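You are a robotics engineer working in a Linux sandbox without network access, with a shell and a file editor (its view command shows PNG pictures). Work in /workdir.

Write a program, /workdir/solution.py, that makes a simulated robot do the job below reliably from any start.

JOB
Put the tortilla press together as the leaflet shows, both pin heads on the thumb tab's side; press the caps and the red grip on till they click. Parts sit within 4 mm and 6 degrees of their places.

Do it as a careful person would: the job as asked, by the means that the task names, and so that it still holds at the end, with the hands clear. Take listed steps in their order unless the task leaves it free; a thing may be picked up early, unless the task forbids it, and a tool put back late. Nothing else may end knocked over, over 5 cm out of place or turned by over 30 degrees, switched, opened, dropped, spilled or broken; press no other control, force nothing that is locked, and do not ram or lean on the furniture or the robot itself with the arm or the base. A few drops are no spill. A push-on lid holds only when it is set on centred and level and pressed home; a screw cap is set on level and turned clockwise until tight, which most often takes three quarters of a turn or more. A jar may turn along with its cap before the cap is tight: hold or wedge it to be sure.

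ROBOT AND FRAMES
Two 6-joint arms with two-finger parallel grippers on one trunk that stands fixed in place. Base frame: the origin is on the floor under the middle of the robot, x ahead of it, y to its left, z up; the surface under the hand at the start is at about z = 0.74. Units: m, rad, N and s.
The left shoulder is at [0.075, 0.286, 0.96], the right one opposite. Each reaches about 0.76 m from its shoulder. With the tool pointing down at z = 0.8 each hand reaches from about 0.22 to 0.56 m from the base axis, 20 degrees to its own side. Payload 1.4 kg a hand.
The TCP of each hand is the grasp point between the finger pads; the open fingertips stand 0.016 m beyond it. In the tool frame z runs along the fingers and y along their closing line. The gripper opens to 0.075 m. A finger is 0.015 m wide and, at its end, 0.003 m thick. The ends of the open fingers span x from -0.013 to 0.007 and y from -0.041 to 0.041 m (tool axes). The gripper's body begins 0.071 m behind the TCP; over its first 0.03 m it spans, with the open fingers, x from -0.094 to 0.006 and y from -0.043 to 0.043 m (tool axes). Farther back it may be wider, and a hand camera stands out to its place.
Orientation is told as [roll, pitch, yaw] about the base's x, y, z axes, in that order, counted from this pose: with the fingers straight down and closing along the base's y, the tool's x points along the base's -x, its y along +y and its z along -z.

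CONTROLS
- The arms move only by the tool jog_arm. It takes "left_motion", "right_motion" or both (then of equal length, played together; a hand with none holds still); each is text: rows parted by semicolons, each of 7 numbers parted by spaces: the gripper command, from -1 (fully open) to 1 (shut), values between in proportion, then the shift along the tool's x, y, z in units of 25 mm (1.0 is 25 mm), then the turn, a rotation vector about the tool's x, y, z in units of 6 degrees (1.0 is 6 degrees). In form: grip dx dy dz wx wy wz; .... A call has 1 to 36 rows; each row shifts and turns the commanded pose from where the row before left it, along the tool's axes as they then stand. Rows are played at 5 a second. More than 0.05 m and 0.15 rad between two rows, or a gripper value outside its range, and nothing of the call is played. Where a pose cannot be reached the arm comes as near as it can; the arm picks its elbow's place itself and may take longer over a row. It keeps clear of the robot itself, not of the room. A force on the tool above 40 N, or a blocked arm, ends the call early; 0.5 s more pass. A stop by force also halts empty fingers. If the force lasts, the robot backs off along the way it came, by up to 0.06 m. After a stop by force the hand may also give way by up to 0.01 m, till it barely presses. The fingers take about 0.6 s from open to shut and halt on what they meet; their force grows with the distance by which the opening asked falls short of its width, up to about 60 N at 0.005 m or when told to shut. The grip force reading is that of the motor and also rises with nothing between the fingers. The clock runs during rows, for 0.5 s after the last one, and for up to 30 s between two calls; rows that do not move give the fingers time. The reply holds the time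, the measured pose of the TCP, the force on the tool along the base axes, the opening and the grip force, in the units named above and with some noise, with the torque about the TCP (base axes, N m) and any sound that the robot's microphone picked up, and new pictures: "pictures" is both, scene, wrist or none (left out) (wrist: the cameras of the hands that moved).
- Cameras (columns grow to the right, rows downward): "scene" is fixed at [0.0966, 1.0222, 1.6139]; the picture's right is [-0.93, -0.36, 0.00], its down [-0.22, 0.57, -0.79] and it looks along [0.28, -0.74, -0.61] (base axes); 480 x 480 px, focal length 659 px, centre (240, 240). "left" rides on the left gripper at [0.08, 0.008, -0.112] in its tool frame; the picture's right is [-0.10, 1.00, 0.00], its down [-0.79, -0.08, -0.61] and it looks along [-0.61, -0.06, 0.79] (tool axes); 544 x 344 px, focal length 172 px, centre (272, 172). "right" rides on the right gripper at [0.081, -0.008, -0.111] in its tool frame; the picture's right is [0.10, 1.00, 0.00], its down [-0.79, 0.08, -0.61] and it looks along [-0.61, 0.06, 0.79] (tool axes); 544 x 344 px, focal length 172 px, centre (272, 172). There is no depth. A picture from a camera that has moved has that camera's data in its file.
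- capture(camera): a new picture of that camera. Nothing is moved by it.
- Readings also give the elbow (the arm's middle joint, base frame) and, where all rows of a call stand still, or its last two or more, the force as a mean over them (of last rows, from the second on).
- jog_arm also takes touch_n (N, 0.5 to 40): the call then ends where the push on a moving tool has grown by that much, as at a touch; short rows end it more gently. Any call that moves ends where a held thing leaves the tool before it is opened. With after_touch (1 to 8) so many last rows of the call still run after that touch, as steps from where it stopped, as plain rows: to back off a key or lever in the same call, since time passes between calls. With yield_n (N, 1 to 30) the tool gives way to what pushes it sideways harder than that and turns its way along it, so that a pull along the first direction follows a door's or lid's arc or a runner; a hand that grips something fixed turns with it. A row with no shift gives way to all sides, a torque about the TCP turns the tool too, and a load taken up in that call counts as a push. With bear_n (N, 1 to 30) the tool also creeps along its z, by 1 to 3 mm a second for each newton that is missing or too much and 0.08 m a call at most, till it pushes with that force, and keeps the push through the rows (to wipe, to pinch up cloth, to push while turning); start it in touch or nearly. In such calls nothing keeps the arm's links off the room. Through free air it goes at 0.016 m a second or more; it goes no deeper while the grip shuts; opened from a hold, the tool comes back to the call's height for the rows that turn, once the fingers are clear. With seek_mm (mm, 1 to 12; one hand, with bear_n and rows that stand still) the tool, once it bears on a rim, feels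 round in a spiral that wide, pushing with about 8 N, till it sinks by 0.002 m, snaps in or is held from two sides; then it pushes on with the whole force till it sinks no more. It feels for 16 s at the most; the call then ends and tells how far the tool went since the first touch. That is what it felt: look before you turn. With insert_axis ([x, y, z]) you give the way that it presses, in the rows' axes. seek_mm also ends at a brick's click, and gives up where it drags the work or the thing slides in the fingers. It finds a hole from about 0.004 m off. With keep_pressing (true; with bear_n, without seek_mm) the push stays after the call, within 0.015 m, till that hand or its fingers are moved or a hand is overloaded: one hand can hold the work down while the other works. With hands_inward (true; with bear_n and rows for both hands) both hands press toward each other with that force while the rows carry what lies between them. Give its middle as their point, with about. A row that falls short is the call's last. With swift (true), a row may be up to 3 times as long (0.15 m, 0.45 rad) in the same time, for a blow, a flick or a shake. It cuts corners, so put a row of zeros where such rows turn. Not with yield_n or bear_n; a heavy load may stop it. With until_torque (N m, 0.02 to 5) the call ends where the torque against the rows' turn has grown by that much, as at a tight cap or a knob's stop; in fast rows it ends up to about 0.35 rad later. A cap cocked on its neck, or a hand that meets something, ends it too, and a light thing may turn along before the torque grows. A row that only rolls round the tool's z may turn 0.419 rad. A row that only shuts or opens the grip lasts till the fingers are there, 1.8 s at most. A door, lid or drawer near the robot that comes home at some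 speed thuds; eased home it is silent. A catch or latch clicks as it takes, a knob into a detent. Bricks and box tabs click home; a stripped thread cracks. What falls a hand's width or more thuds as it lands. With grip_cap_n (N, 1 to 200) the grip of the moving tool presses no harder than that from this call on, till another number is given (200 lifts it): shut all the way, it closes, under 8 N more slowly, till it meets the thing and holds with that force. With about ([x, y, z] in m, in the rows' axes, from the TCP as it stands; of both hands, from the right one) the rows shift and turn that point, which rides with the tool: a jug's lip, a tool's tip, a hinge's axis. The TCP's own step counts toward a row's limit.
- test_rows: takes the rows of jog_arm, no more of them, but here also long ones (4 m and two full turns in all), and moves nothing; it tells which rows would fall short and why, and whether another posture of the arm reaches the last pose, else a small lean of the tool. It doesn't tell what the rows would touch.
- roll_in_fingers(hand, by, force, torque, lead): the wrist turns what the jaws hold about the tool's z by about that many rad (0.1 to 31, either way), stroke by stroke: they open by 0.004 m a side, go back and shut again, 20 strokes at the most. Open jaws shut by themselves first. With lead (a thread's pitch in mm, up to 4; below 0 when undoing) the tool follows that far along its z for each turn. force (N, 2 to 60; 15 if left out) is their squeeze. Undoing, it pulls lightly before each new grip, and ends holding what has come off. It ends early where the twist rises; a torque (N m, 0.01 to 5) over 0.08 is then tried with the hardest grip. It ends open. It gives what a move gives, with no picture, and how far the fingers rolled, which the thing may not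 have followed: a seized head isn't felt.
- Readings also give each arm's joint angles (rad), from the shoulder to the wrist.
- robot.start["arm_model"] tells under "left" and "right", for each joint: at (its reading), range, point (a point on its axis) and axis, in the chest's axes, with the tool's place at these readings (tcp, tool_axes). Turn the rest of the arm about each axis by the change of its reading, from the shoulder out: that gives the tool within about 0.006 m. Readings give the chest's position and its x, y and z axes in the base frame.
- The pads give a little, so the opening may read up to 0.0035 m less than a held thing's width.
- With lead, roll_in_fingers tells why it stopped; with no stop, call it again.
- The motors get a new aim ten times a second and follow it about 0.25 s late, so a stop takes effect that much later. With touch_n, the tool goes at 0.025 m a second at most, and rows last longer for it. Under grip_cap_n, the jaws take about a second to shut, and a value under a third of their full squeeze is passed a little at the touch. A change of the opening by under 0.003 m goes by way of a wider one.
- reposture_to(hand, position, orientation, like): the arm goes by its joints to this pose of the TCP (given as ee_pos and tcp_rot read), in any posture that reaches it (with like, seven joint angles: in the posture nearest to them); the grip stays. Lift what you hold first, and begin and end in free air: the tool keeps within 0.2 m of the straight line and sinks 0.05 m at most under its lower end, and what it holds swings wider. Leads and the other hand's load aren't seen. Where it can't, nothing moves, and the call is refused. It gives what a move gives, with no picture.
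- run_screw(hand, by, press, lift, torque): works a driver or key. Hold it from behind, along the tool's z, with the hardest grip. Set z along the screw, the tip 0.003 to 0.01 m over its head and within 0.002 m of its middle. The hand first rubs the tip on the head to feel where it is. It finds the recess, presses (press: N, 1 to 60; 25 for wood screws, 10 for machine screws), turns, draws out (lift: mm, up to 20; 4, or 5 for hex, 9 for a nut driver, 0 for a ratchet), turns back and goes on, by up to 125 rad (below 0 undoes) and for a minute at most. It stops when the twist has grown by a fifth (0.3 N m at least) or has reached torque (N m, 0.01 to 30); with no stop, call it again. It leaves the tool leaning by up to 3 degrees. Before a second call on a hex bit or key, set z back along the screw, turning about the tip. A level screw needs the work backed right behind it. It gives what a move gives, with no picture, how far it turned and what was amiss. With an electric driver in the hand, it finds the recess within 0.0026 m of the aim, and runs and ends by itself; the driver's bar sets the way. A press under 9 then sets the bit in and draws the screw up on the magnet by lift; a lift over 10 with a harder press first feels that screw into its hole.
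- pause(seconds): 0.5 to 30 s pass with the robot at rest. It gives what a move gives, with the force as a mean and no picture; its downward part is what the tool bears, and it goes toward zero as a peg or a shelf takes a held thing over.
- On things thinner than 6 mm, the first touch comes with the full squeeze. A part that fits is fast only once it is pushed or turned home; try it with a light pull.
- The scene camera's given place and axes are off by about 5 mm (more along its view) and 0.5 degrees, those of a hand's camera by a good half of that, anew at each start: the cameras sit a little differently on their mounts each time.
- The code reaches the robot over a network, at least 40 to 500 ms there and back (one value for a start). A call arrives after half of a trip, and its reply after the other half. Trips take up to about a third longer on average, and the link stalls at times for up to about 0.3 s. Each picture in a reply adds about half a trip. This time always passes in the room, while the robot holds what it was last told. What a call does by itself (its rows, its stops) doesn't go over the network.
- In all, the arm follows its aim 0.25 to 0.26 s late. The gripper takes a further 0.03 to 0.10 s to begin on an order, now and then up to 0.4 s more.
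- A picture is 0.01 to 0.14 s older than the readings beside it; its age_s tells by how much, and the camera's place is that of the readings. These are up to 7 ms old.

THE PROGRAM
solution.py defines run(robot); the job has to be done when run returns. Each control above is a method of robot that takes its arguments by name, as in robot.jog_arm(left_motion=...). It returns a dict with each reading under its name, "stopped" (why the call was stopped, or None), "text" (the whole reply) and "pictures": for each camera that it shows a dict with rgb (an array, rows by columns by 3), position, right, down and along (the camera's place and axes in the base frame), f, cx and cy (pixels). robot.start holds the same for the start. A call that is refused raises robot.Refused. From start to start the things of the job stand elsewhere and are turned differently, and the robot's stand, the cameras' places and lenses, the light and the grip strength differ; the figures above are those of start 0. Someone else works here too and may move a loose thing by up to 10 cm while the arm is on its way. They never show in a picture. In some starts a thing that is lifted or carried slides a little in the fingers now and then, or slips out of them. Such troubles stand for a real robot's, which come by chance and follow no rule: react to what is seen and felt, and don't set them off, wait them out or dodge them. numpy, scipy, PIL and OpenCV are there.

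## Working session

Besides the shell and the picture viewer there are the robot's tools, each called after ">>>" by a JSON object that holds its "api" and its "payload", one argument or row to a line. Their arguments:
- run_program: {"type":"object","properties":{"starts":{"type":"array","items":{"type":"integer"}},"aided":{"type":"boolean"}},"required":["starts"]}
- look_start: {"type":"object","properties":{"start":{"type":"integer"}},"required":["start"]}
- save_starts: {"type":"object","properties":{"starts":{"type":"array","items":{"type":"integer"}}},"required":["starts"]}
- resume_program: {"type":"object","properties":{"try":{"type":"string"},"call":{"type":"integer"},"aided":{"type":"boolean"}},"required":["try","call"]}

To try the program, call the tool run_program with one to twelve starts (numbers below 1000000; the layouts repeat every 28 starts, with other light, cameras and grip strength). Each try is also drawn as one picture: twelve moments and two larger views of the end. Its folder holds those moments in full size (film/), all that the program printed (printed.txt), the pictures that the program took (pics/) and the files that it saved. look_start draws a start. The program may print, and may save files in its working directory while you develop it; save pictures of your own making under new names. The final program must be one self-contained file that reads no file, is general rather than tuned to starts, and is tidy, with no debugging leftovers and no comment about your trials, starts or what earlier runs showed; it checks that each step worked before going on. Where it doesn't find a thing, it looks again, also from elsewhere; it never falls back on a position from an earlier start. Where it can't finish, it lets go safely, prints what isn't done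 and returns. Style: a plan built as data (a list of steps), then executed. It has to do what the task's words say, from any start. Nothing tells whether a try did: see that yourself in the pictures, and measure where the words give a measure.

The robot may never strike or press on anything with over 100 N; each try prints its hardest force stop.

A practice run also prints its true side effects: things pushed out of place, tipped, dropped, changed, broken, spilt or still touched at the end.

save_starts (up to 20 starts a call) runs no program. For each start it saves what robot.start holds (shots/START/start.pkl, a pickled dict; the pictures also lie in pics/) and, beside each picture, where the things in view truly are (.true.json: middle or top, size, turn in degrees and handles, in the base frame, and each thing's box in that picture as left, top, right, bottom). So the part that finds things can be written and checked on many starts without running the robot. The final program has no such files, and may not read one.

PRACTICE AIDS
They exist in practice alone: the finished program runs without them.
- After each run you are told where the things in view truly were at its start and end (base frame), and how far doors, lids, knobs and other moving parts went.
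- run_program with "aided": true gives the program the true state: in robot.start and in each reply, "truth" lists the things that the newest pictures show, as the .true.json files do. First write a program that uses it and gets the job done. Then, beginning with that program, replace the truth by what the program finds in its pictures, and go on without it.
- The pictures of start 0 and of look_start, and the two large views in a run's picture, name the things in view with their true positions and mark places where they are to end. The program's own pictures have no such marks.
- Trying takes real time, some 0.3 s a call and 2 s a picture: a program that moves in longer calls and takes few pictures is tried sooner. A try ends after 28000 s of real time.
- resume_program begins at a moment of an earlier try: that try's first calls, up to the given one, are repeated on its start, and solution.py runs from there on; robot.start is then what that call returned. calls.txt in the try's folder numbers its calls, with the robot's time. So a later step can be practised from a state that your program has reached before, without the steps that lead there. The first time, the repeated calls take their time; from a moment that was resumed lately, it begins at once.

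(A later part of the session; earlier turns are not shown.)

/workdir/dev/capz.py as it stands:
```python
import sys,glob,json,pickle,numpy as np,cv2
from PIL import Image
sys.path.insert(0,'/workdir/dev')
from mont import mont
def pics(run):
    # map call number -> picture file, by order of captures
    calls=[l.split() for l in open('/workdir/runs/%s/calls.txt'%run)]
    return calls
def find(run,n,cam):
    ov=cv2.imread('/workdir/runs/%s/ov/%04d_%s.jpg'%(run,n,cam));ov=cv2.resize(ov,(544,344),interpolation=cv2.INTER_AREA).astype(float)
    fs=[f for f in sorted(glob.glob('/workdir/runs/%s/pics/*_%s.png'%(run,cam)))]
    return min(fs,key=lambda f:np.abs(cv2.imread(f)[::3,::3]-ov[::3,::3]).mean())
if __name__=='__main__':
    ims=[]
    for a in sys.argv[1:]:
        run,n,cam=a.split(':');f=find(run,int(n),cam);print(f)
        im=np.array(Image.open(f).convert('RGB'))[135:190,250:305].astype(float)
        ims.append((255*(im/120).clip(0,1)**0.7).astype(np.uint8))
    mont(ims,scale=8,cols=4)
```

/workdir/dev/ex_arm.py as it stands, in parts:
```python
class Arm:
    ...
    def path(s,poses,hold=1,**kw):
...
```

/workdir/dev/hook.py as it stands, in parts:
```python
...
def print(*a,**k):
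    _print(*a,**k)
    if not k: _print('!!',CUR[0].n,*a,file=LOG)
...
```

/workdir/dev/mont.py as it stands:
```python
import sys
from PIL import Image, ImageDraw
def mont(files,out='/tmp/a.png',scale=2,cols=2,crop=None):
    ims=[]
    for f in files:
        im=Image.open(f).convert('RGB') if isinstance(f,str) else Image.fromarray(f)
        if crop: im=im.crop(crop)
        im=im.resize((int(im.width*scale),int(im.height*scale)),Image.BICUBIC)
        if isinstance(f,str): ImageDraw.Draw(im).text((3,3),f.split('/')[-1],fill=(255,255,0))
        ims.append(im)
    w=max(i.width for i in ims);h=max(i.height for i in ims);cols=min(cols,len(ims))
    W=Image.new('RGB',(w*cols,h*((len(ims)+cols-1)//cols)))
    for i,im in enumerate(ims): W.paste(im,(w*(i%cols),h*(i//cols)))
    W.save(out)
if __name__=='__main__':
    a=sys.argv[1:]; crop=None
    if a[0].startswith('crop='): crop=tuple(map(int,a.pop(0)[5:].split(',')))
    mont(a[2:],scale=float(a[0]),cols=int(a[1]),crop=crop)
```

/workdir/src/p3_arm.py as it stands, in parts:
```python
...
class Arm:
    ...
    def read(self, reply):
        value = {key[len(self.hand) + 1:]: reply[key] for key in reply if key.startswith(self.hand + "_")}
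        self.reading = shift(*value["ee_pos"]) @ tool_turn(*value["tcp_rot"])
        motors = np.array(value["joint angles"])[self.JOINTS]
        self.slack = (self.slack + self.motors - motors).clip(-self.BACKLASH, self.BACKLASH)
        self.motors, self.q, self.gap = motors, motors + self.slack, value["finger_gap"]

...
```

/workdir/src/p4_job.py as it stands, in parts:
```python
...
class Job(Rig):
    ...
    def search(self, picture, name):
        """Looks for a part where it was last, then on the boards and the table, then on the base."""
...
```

View /tmp/a.png

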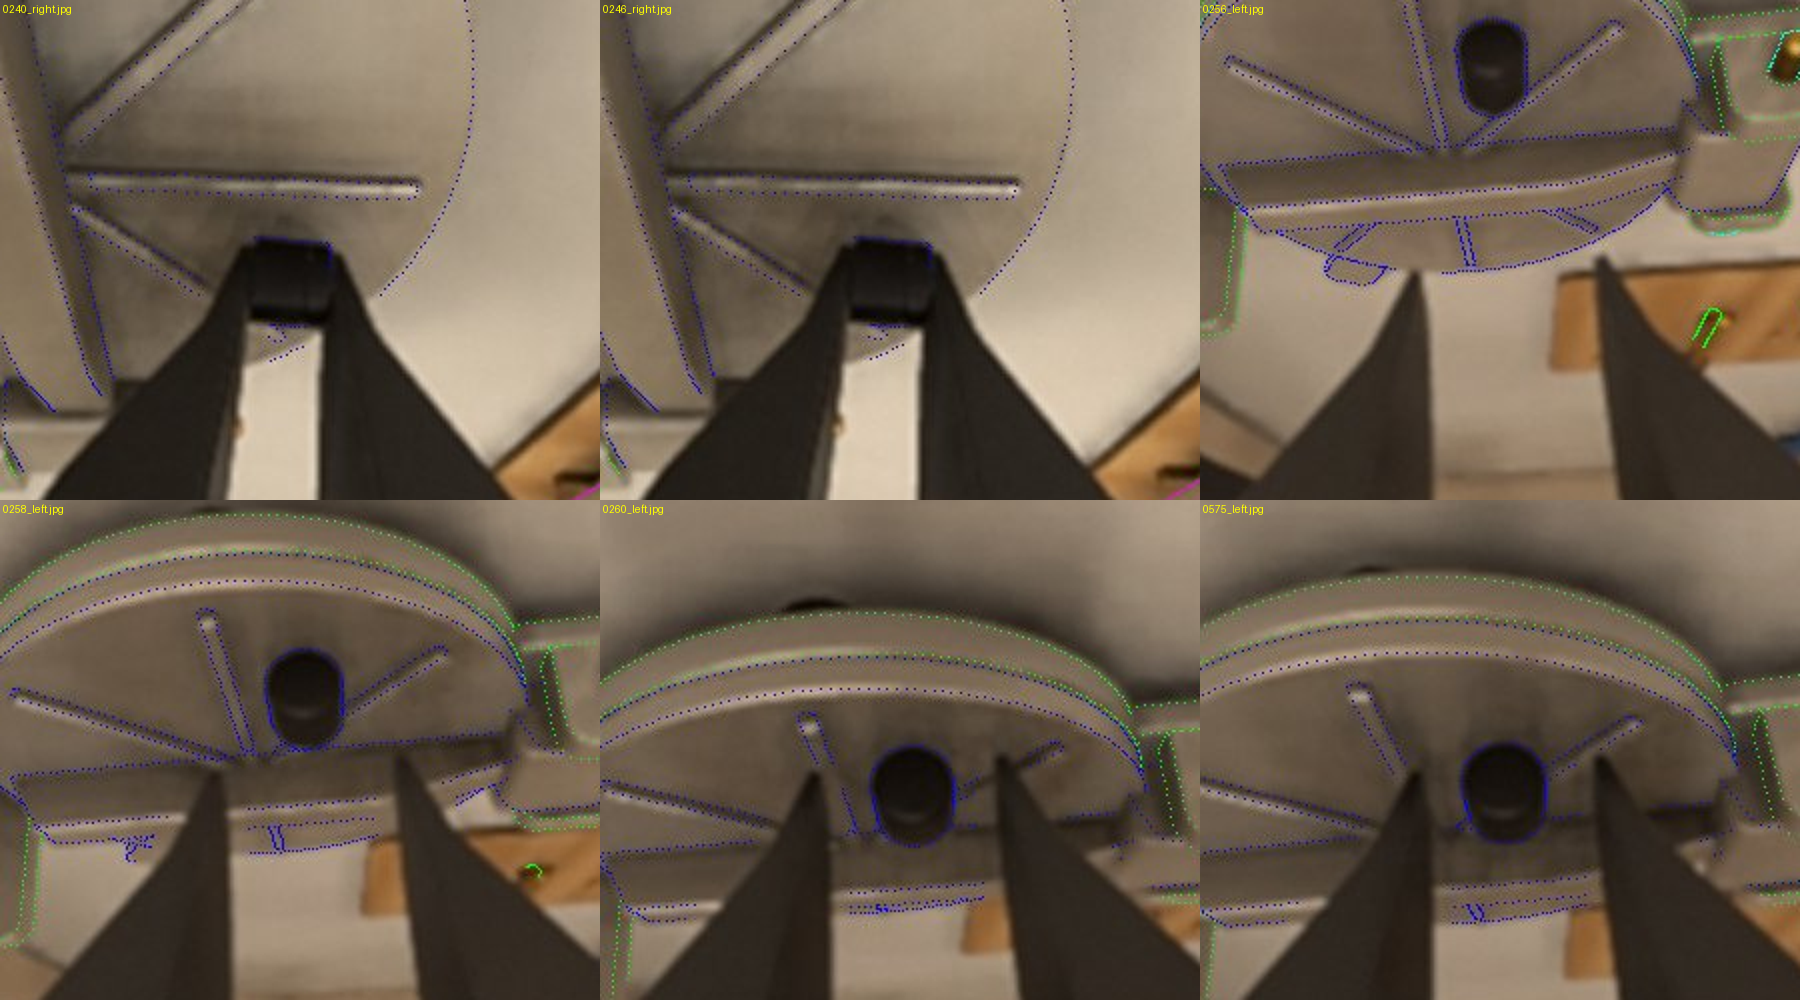

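```bash
cd /workdir && cat > dev/capg.py <<'E'
import sys,glob,re,numpy as np
sys.path.insert(0,'/workdir/dev')
from capz import *
from PIL import ImageDraw
ims=[]
for d in sorted(sum([glob.glob('/workdir/runs/%s_*'%r) for r in sys.argv[1:]],[])):
    try: L=open(d+'/dev.txt').read().split('\n')
    except: continue
    for i,l in enumerate(L):
        if l.startswith('> grasp') and 'cap' in l:
            seg=L[i+1:i+40];seg=seg[:next((k for k,s in enumerate(seg) if s.startswith(('> grasp','!!'))),40)]
            J=[(k,s) for k,s in enumerate(seg) if re.match(r'\d+ jog_ l',s)]
            c=[m for m,(k,s) in enumerate(J) if re.search(r'gap 1[5-8]\.',s)]
            if not c or c[0]==0: continue
            pos=lambda s:np.array([float(v) for v in re.search(r'p\[([^]]*)\]',s).group(1).split()])
            k=J[c[0]][0];pre=[s for s in seg[:k] if ' look ' in s][-1];post=[s for s in seg[k:] if ' look l' in s]
            if not post: continue
            prev=J[c[0]-1];trim=any('trim' in s for s in seg[prev[0]:k])
            n=int(post[0].split()[0])
            print(len(ims),d[14:],l[8:],n,'move',np.round(pos(J[c[0]][1])-pos(prev[1]),1),'T' if trim else ' ',re.search(r'gap \S+',J[c[0]][1]).group(),re.search(r'(~|cap \S+ )\[[^]]*\]',pre).group(),re.search(r'H\[.*?\] \[.*?\]',post[0]).group())
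            im=np.array(Image.open(find(d[14:],n,'left')).convert('RGB'))[135:190,250:305].astype(float)
            im=(255*(im/120).clip(0,1)**0.7).astype(np.uint8);ims.append(im)
mont(ims,scale=4,cols=8)
E
python3 dev/capg.py 033 034 035 036 037 040
```

```text
0 033_start10 far cap 282 move [-3.5 -3.  -2.4] T gap 16.7 ~[-78.8  12.5   6.4] H[-9.   0.  21.7] [-146.8   -0.    90. ]
1 033_start10 near cap 624 move [-1.  -1.1 -1.7] T gap 16.8 cap 0.97 [378.   68.5 776.7] H[-10.8  -0.1  19.4] [-147.2   -0.    90. ]
2 033_start7 far cap 238 move [2.  0.5 4. ] T gap 16.5 ~[-69.   10.9   6.6] H[-11.2  -0.1  18.9] [-148.1   -0.    90. ]
3 033_start7 near cap 526 move [-2.4  3.9 -0.6] T gap 16.8 cap 0.99 [374.6  50.6 776.4] H[-11.5  -0.1  19.3] [-147.8   -0.    90. ]
4 034_start11 far cap 298 move [-6.7 -0.4 -2. ] T gap 16.6 ~[-76.6   9.3   6.4] H[-14.5  -0.1  17.4] [-148.7   -0.    90. ]
5 034_start11 near cap 682 move [-5.5 -1.4 -2.7] T gap 16.8 cap 0.99 [379.3 111.1 776.3] H[-9.3 -0.1 22.1] [-146.5   -0.    90. ]
6 034_start17 far cap 268 move [ 0.3 -0.2 -0.7]   gap 16.4 ~[-72.9   8.6   6.3] H[-9.5 -0.1 20.5] [-146.8   -0.    90. ]
7 034_start24 far cap 283 move [-0.2  0.4 -2.4] T gap 16.7 ~[-78.8  10.8   6.4] H[-9.8 -0.  20.5] [-146.3    0.    90. ]
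8 034_start24 near cap 571 move [ 2.2 -1.5 -2.2] T gap 16.4 cap 0.99 [389.1  27.3 776.6] H[-9.5 -0.1 19.9] [-146.9   -0.    90. ]
9 037_start1012 far cap 446 move [-4.9  3.3  0.4] T gap 16.8 ~[-78.7  10.5   6.3] H[-13.9  -0.1  18.2] [-148.   -0.   90.]
10 037_start1012 near cap 845 move [-6.5  0.9 -2. ] T gap 16.7 cap 0.98 [378.3  62.1 777.4] H[-7.8 -0.3 18.6] [-149.4   -0.    90. ]
11 037_start30014 far cap 227 move [-4.1  3.8 -0.2] T gap 17.2 ~[-81.7   9.6   6.3] H[-14.2  -0.1  16.3] [-148.4   -0.    90. ]
12 037_start30014 near cap 505 move [ 0.4 -0.2 -0.4]   gap 16.7 cap 0.99 [380.7  42.6 776.6] H[-10.1  -0.1  18.9] [-147.   -0.   90.]
13 037_start40015 far cap 276 move [-7.7  1.2 -1.6] T gap 16.8 ~[-79.2  12.8   6.4] H[-10.4  -0.   20.6] [-146.4   -0.    90. ]
14 037_start40015 near cap 648 move [-7.8 -0.9 -1.5] T gap 16.7 cap 0.98 [386.5 109.2 776.5] H[-11.3  -0.   22. ] [-146.4   -0.    90. ]
15 037_start500016 far cap 277 move [-5.3 -1.  -1.3] T gap 16.7 ~[-78.2  11.2   6.2] H[-10.4   0.   21.5] [-146.2    0.    90. ]
16 037_start500016 near cap 559 move [-3.1 -2.  -3. ] T gap 16.5 cap 0.98 [386.7  49.1 776.8] H[-9.7 -0.1 21.2] [-148.1   -0.    90. ]
17 037_start600018 far cap 252 move [-2.  -1.7 -0.2]   gap 16.4 ~[-80.9   9.9   6.3] H[-9.1 -0.2 21. ] [-147.5   -0.    90. ]
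18 040_start1012 far cap 322 move [-0.3 -1.9 -2.4] T gap 16.8 ~[-73.9  10.3   5.5] H[-12.1   0.   20. ] [-144.    0.   90.]
19 040_start2013 far cap 324 move [-6.4 -2.  -1.5] T gap 16.4 ~[-74.6  10.1   5.9] H[-10.3  -0.   21.8] [-143.9    0.    90. ]
20 040_start500016 far cap 264 move [-3.6 -0.2 -0.6]   gap 16.4 ~[-79.1   7.3   5.9] H[-11.   -0.   20.2] [-148.7   -0.    90. ]
21 040_start500016 far cap 579 move [ 0.3 -0.5 -1.5]   gap 16.3 ~[-75.4  -2.5   4.4] H[-10.1  -0.1  19.8] [-145.4   -0.    90. ]
22 040_start600018 far cap 276 move [ 5.6  2.  -1.4] T gap 16.7 ~[-78.3   8.9   5.5] H[-10.8   0.   19.9] [-146.    0.   90.]
23 040_start7001 far cap 256 move [ 0.7 -0.8 -0.2]   gap 16.9 ~[-74.4   9.2   6.2] H[-9.2 -0.  19. ] [-146.3   -0.    90. ]
24 040_start8002 far cap 293 move [-2.3 -3.7 -0.1] T gap 16.6 ~[-78.9  10.1   6.3] H[-9.4 -0.  18.8] [-146.7   -0.    90. ]
```

View /tmp/a.png

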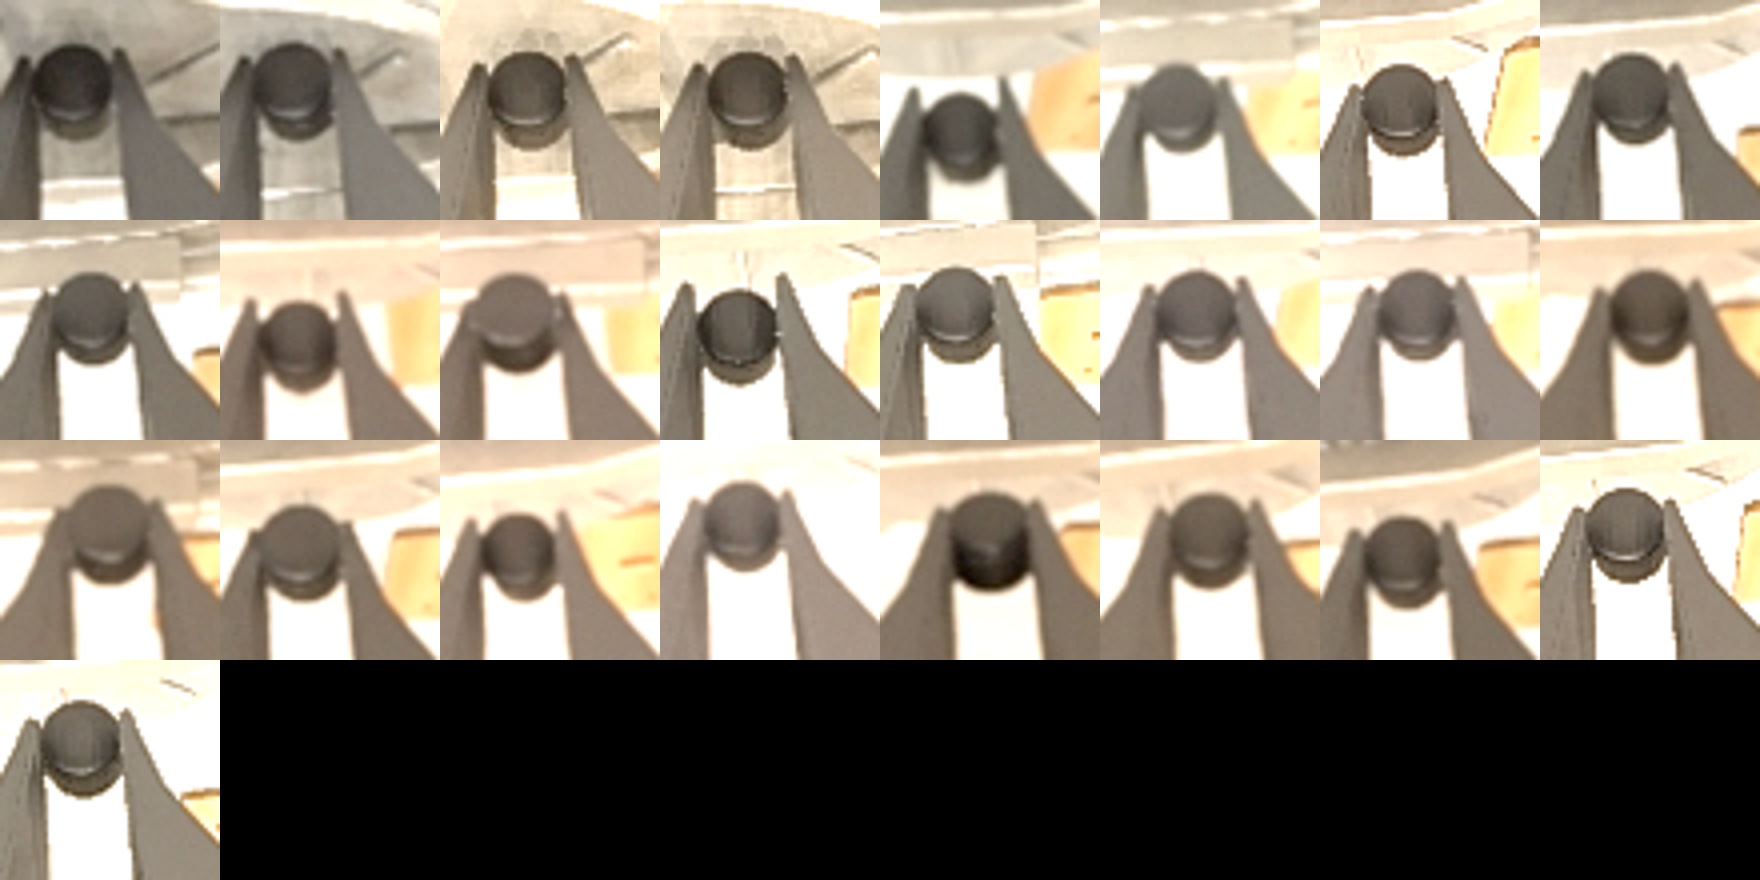

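```bash
cd /workdir && sed -n 12,45p runs/040_start2013/dev.txt | cut -c1-200; echo; sed -n 330,372p runs/040_start2013/dev.txt | cut -c1-220; echo; sed -n 135,162p runs/040_start500016/dev.txt | cut -c1-200; echo;  sed -n 285,350p runs/040_start8002/dev.txt | cut -c1-200
```

```text
   6 find r0.1/0.0 far pin True [ 519.9 -256.6  756.7] [-0.   0.   2.1] x22
       E base [ 8.3 -1.   0.6] yaw 1.2 far pin [13.3 -4.4 -0.3]
   6 find r5.7/0.5 near pin True [ 458.8 -261.2  756.7] [0.  0.  4.4] x27
       E base [ 4.5 -2.4  0.6] yaw 0.7 near pin [ 5.4 -9.  -0.3]
   6 find r0.0/0.0 far cap True [ 568.  -173.1  757. ] [-0.   0.  -0.4] x32
       E base [ 4.4 -2.4  0.6] yaw 0.7 far cap [ 9.1 -3.6 -0. ]
   6 find r0.3/0.0 near cap True [ 568.3 -233.9  757. ] [-0.   0.  -5.7] x37
       E base [ 4.3 -2.5  0.6] yaw 0.6 near cap [10.  -4.5  0. ]
   6 find r0.1/0.0 grip True [ 622.4 -242.4  759. ] [0.  0.  1.1] x42
       E base [ 4.3 -2.5  0.6] yaw 0.6 grip [ 9.7 -2.9  0. ]
7 jog_ l p[456.9 222.4 963.1] gap 74.8 F[-5.4, 0.9, -1.2]
== saved 1 call 7
===== 1 draw the base within reach
> drag base
8 jog_ l p[301.6 427.9 931.3] gap 74.8 F[4.3, 1.0, 1.2]
9 repo l p[301.2 429.6 930.7] gap 74.8 F[-0.4, -1.4, 1.0]
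10 jog_ l p[301.1 429.7 930.6] gap 74.8 F[0.0, -1.3, 0.9]
> grasp base
11 jog_ r p[403.3 -17.4 864.1] gap 75.0 F[-3.1, -3.2, 0.1]
12 jog_ r p[403.4 -17.3 864. ] gap 75.0 F[-4.4, -2.0, -0.5]
   13 look r9.6/0.8 base 0.80 [555.7  57.4 740.4] [-0.1  0.1 -1.4] x3
       E base [17.5 -8.5  1. ] yaw 0.6
> steer right 3.5
!! 13 draw the base within reach: the right hand does not reach there
> recover
> withdraw left
14 jog_ l p[301.  429.9 930.4] gap 74.8 F[0.1, -1.9, 0.9]
> withdraw right
15 jog_ r p[404.5 -17.1 872.8] gap 75.0 F[-2.3, -1.9, -2.1]
===== 1 draw the base within reach
> drag base
16 jog_ r p[ 292.6 -424.4  934.5] gap 75.0 F[3.7, -1.1, 1.2]
17 repo r p[ 292.8 -423.7  934. ] gap 75.0 F[2.7, -1.3, 2.1]
18 jog_ r p[ 292.5 -423.6  933.8] gap 75.0 F[2.2, -2.5, 1.7]

262 jog_ r p[ 566.7 -170.   758.8] gap 32.2 F[-7.0, -2.1, 1.3]
   263 look r1.6/0.3 far cap 0.89 [ 577.9 -164.5  757.2] [-0.1 -0.  -1.4] x1
       E base [11.8 -2.   0.7] yaw 2.0 far cap [16.   6.   0.2]
   trim 1 calls 2.3 -> 0.7 [-9.0, -2.4, 1.1]
   265 look r2.7/0.4 far cap 0.89 [ 577.9 -164.3  757.3] [-0.1 -0.  -1.4] x1
       E base [11.8 -1.9  0.7] yaw 2.0 far cap [16.1  6.2  0.3]
   trim 1 calls 2.8 -> 0.8 [-9.8, -3.2, 0.9]
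   267 look r2.1/0.3 far cap 0.89 [ 578.  -164.1  757.3] [-0.1 -0.  -1.5] x1
       E base [11.9 -1.7  0.7] yaw 2.0 far cap [16.2  6.4  0.3]
< steer 2.4
268 jog_ r p[ 570.5 -167.1  757.3] gap 15.5 F[-9.1, -3.0, 0.5]
269 jog_ r p[ 569.7 -168.7  757. ] gap 15.5 F[-5.7, -1.6, 0.2]
270 jog_ r p[ 575.4 -165.8  820.1] gap 15.5 F[7.3, 1.8, -1.5]
   271 look r0.0/0.0 far cap 0.98 H[-2.8 -7.5  9. ] [-180.   -20.4 -180. ] x1
       E base [11.9 -1.7  0.7] yaw 2.0 far cap [25.5  7.9  3.4]
272 jog_ r p[345.6  23.3 824.8] gap 15.5 F[-5.7, -7.2, 1.1]
   273 look r0.0/0.0 far cap 0.97 H[-2.9 -7.5  9.1] [-180.   -20.4 -180. ] | base 0.20 [351.1  15.3 740.1] [-0.  0.  1.] x3
       E base [11.9 -1.7  0.7] yaw 2.0 far cap [42.5 36.  33. ]
!! 273 press the far cap on: the base does not show where it was
> recover
> withdraw left
274 jog_ l p[299.  427.2 931.6] gap 0.0 F[0.8, 0.0, 0.6]
> withdraw right
275 jog_ r p[364.3  43.4 883.6] gap 15.5 F[0.2, -1.5, -3.0]
276 jog_ r p[ 292.6 -424.5  937.5] gap 15.5 F[3.9, -1.2, 1.6]
277 jog_ l p[315.   64.6 910.5] gap 0.0 F[-3.7, 3.9, -0.8]
> search base
   278 look l0.7/0.1 base 0.65 [350.8  22.8 740.1] [ 0.   0.1 -0.1] x3
       E base [10.6  3.8  0.7] yaw 1.9
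===== 1 draw the base within reach
279 jog_ l p[315.1  64.6 910.6] gap 0.0 F[-3.4, 4.3, -1.1]
== saved 2 call 279
===== 4 press the far cap on
> hand_over far cap
280 jog_ l p[299.7 425.4 933.6] gap 0.0 F[3.5, 1.3, 1.5]
281 repo l p[299.7 425.5 933.2] gap 0.0 F[1.0, 0.4, 2.1]
282 jog_ l p[299.6 425.5 933.1] gap 0.0 F[0.6, 0.6, 2.6]
283 jog_ r p[351.8  51.4 817.4] gap 15.5 F[-0.1, 1.0, 2.0]
   284 look r11.0/2.1 far cap 0.99 H[-2.8 -7.5  9. ] [-180.   -20.4 -180. ] | base 0.54 [352.7  23.6 739.9] [ 0.   0.1 -0.1] x1
       E base [12.4  4.6  0.5] yaw 1.9 far cap [11.6  2.   2. ]
> steer right 2.5
285 jog_ r p[369.5  48.3 785.4] gap 15.5 F[0.2, 0.2, 2.2]
   286 look r2.0/0.7 far cap 0.99 ~[-76.1  12.2  18.1] [ 5.3 -0.9 -0.1] H[-2.8 -7.5  9. ] [-180.   -20.4 -180. ] | base 0.58 [352.8  23.5 739.9] [ 0.   0.1 -0. ] x1

       E base [-6.3 -5.1  0.6] yaw 1.4
94 jog_ l p[371.6  -0.  880. ] gap 35.2 F[0.5, 0.4, -2.7]
== saved 3 call 94
===== 3 push the far pin through from the thumb tab's side
> grasp far pin
95 jog_ r p[ 448.5 -230.2  839.5] gap 0.2 F[-0.3, 0.9, 1.6]
96 jog_ r p[ 450.2 -230.   839.5] gap 26.3 F[-0.2, 0.9, 2.1]
   97 look r4.9/1.0 far pin 0.57 [ 446.5 -257.2  756.7] [-0.  -0.  -4.4] x2
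       E base [-6.3 -4.9  0.6] yaw 1.3 far pin [-0.2 -5.  -0.3]
> steer right 3.5
98 jog_ r p[ 454.4 -229.5  789.1] gap 26.3 F[-0.8, -0.6, 1.4]
   99 look r0.7/0.4 far pin 0.58 [ 446.8 -256.9  756.7] [-0.   0.  -4.6] x1
       E base [-6.  -4.6  0.6] yaw 1.4 far pin [ 0.2 -4.7 -0.4]
< steer 1.3
> steer right 1.7
100 jog_ r p[ 455.9 -226.5  766.7] gap 26.3 F[0.5, 0.0, 3.5]
   101 look r0.3/0.1 far pin 0.61 [ 446.8 -257.   756.6] [-0.   0.  -4.7] x1
       E base [-6.  -4.6  0.6] yaw 1.4 far pin [ 0.3 -4.8 -0.4]
   trim 3 calls 2.2 -> 1.4 [0.5, -0.7, 4.1]
   105 look r0.9/0.1 far pin 0.62 [ 446.9 -257.1  756.6] [-0.   0.  -4.7] x1
       E base [-5.9 -4.5  0.6] yaw 1.4 far pin [ 0.4 -4.9 -0.4]
   trim 5 calls 2.2 -> 1.8 [-4.3, -0.5, 8.9]
   111 look r0.7/0.2 far pin 0.69 [ 446.2 -256.   756.5] [ 0.  -0.  -0.8] x2
       E base [-5.9 -4.5  0.6] yaw 1.4 far pin [-3.2 -3.7 -0.4]
< steer 5.1
!! 111 push the far pin through from the thumb tab's side: the fingers do not get round the far pin
> recover
> withdraw left

===== 4 press the far cap on
> hand_over far cap
225 jog_ l p[293.6 425.2 936.1] gap 0.0 F[-1.0, -1.5, -2.2]
226 repo l p[293.3 425.1 936.2] gap 0.0 F[-0.2, -1.0, 0.6]
227 jog_ l p[293.2 425.2 936. ] gap 0.0 F[0.3, -1.6, 0.2]
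> grasp far cap
228 jog_ r p[ 561.1 -260.5  841.4] gap 3.5 F[0.9, 0.5, 1.8]
229 jog_ r p[ 562.5 -260.7  841.4] gap 32.8 F[0.4, 0.5, 1.6]
   230 look r5.3/2.0 far cap 0.76 [ 555.9 -275.6  756.7] [-0.   0.  -3.6] x1
       E base [ 2.2 -0.   0.6] yaw -0.6 far cap [-5.6 -8.1 -0.3]
> steer right 3.5
231 jog_ r p[ 553.4 -256.   793.3] gap 32.8 F[0.7, -0.9, 1.7]
   232 look r2.1/0.3 far cap 0.72 [ 555.5 -275.2  756.5] [-0.   0.  -2.2] x1
       E base [1.8 0.2 0.6] yaw -0.6 far cap [-6.2 -7.7 -0.5]
< steer 2.8
> steer right 1.7
233 jog_ r p[ 552.  -255.3  768.6] gap 32.8 F[-0.7, 0.2, 3.5]
   234 look r0.7/0.3 far cap 0.60 [ 558.3 -275.4  756.6] [-0.1  0.  -1.2] x3
       E base [1.9 0.1 0.6] yaw -0.6 far cap [-3.5 -7.9 -0.4]
!! 234 press the far cap on: the far cap does not show where it was
> recover
> withdraw left
235 jog_ l p[292.5 425.6 935.4] gap 0.0 F[-0.4, -0.2, 1.3]
> withdraw right
236 jog_ r p[ 556.  -256.4  870.3] gap 32.6 F[-1.3, 0.2, -2.6]
===== 4 press the far cap on
237 jog_ r p[ 530.7 -309.3  920.5] gap 32.6 F[-8.7, 0.5, -2.4]
> search far cap
   238 look r0.3/0.1 far cap 0.92 [ 558.5 -275.2  756.6] [-0.1  0.  -1.5] x1
       E base [1.8 0.2 0.6] yaw -0.9 far cap [-3.3 -7.7 -0.4]
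> hand_over far cap
> grasp far cap
239 jog_ r p[ 558.3 -256.9  840.4] gap 32.6 F[-0.3, -0.1, 1.8]
240 jog_ r p[ 559.  -257.   839.9] gap 32.6 F[2.0, 0.1, 2.2]
   241 look r2.3/0.9 far cap 0.90 [ 560.5 -275.3  756.6] [-0.1 -0.  -3.7] x1
       E base [1.8 0.3 0.7] yaw -0.9 far cap [-1.  -7.8 -0.4]
> steer right 3.5
242 jog_ r p[ 559.8 -256.   792. ] gap 32.6 F[0.5, -1.0, 2.2]
   243 look r1.0/0.2 far cap 0.91 [ 560.7 -275.3  756.7] [-0.1 -0.  -3.9] x1
       E base [1.8 0.4 0.7] yaw -0.9 far cap [-0.8 -7.8 -0.4]
< steer 0.6
> steer right 1.7
244 jog_ r p[ 560.6 -256.1  769.6] gap 32.6 F[0.5, 0.5, 2.7]
   245 look r0.3/0.1 far cap 0.82 [ 560.7 -275.3  756.7] [-0.1 -0.  -4.3] x1
       E base [1.8 0.4 0.7] yaw -0.9 far cap [-0.8 -7.9 -0.3]
   trim 1 calls 1.9 -> 1.3 [-7.3, -0.5, 2.4]
   247 look r0.2/0.1 far cap 0.65 [ 560.7 -275.4  756.7] [-0.1 -0.  -4.7] x3
       E base [1.8 0.3 0.7] yaw -0.9 far cap [-0.7 -7.9 -0.3]
!! 247 press the far cap on: the far cap does not show where it was
> recover
> withdraw left
248 jog_ l p[291.5 425.6 934.2] gap 0.0 F[-0.7, 0.2, -0.5]
> withdraw right
249 jog_ r p[ 560.8 -258.1  869.9] gap 32.5 F[-2.3, -0.2, -2.4]
===== 4 press the far cap on
250 jog_ r p[ 534.4 -204.5  919.6] gap 32.5 F[-9.2, -2.8, -2.9]
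> search far cap
   251 look r2.2/0.3 far cap 0.92 [ 559.4 -274.7  756.7] [-0.1 -0.  -3.9] x1
       E base [ 2.8 -1.   1.3] yaw -1.0 far cap [-2.1 -7.2 -0.3]
> hand_over far cap
> grasp far cap
252 jog_ r p[ 560.  -260.8  837.8] gap 32.5 F[0.3, -0.2, 2.4]
253 jog_ r p[ 560.9 -260.6  837.6] gap 32.5 F[0.2, 0.3, 1.6]
   254 look r1.1/0.8 far cap 0.93 [ 561.2 -274.7  756.7] [-0.1 -0.  -4.2] x1
       E base [ 2.8 -0.9  1.3] yaw -1.0 far cap [-0.3 -7.2 -0.3]
> steer right 3.5
```

```bash
cd /workdir && python3 dev/mont.py crop=344,130,744,430 1.5 3 runs/040_start8002/ov/0230_right.jpg runs/040_start8002/ov/0234_right.jpg runs/040_start8002/ov/0247_right.jpg runs/040_start500016/ov/0097_right.jpg runs/040_start500016/ov/0105_right.jpg runs/040_start500016/ov/0111_right.jpg; cp /tmp/a.png /tmp/b.png; python3 dev/mont.py 0.8 2 runs/040_start2013/ov/0273_right.jpg runs/040_start2013/ov/0284_right.jpg; sed -n 300,331p runs/040_start2013/dev.txt | cut -c1-170
```

```text
243 jog_ r p[440.2 -52.  764.7] gap 3.3 F[-1.6, -2.7, 0.0]
   245 look l0.0/0.0 r0.3/0.1 far pin 0.90/- ~[ 0.  -0.7  0.2] [ 0.1  0.  -0. ] | base 0.71/0.84 [348.8  14.7 740.2] [-0.   0.   0.5] x1
       E base [ 9.6 -2.3  0.8] yaw 1.5 far pin [ 9.5 -0.5  0.2]
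   247 look l0.0/0.0 r0.0/0.0 far pin 0.89/- ~[ 0.  -0.7  0.2] [ 0.1  0.  -0. ] | base 0.72/0.84 [348.8  14.7 740.2] [-0.   0.   0.5] x1
       E base [ 9.5 -2.3  0.8] yaw 1.5 far pin [ 9.5 -0.5  0.2]
248 jog_ r p[441.3 -54.  764.8] gap 3.3 F[-0.8, -0.8, -0.1]
> withdraw right
249 jog_ r p[440.4 -73.9 763.3] gap 3.3 F[5.6, 2.3, -2.0]
250 jog_ r p[441.3 -72.4 873.6] gap 3.3 F[-0.6, 0.3, -2.9]
251 jog_ l p[403.7  88.4 815.8] gap 0.0 F[-0.8, -0.2, 2.1]
== saved 4 call 251
===== 4 press the far cap on
> hand_over far cap
252 jog_ l p[302.3 427.8 934.7] gap 0.0 F[1.1, -0.4, -3.8]
253 repo l p[301.5 427.3 934.1] gap 0.0 F[0.5, 0.5, 1.2]
254 jog_ l p[300.6 427.2 933.5] gap 0.0 F[0.0, -1.0, 1.3]
> grasp far cap
255 jog_ r p[ 549.  -170.8  819.9] gap 3.3 F[0.2, 0.5, 0.8]
256 jog_ r p[ 549.5 -171.1  819.7] gap 32.2 F[-0.8, 0.2, 1.5]
   257 look r10.2/0.7 far cap 0.85 [ 577.2 -164.5  756.9] [-0.   0.  -1.4] x1
       E base [11.4 -2.4  0.7] yaw 1.8 far cap [15.4  6.  -0.1]
> steer right 3.5
258 jog_ r p[ 567.  -168.   787.2] gap 32.2 F[-5.1, -1.2, 1.6]
   259 look r3.7/0.5 far cap 0.84 [ 577.7 -164.7  757.1] [-0.   0.  -0.8] x1
       E base [11.6 -2.3  0.7] yaw 1.9 far cap [15.8  5.8  0.1]
   trim 1 calls 6.3 -> 2.5 [-6.2, -1.2, 0.6]
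   261 look r1.4/0.3 far cap 0.88 [ 577.8 -164.6  757.2] [-0.1 -0.  -1.2] x1
       E base [11.7 -2.1  0.7] yaw 1.9 far cap [16.   5.9  0.2]
< steer 3.8
> steer right 1.7
262 jog_ r p[ 566.7 -170.   758.8] gap 32.2 F[-7.0, -2.1, 1.3]
   263 look r1.6/0.3 far cap 0.89 [ 577.9 -164.5  757.2] [-0.1 -0.  -1.4] x1
```

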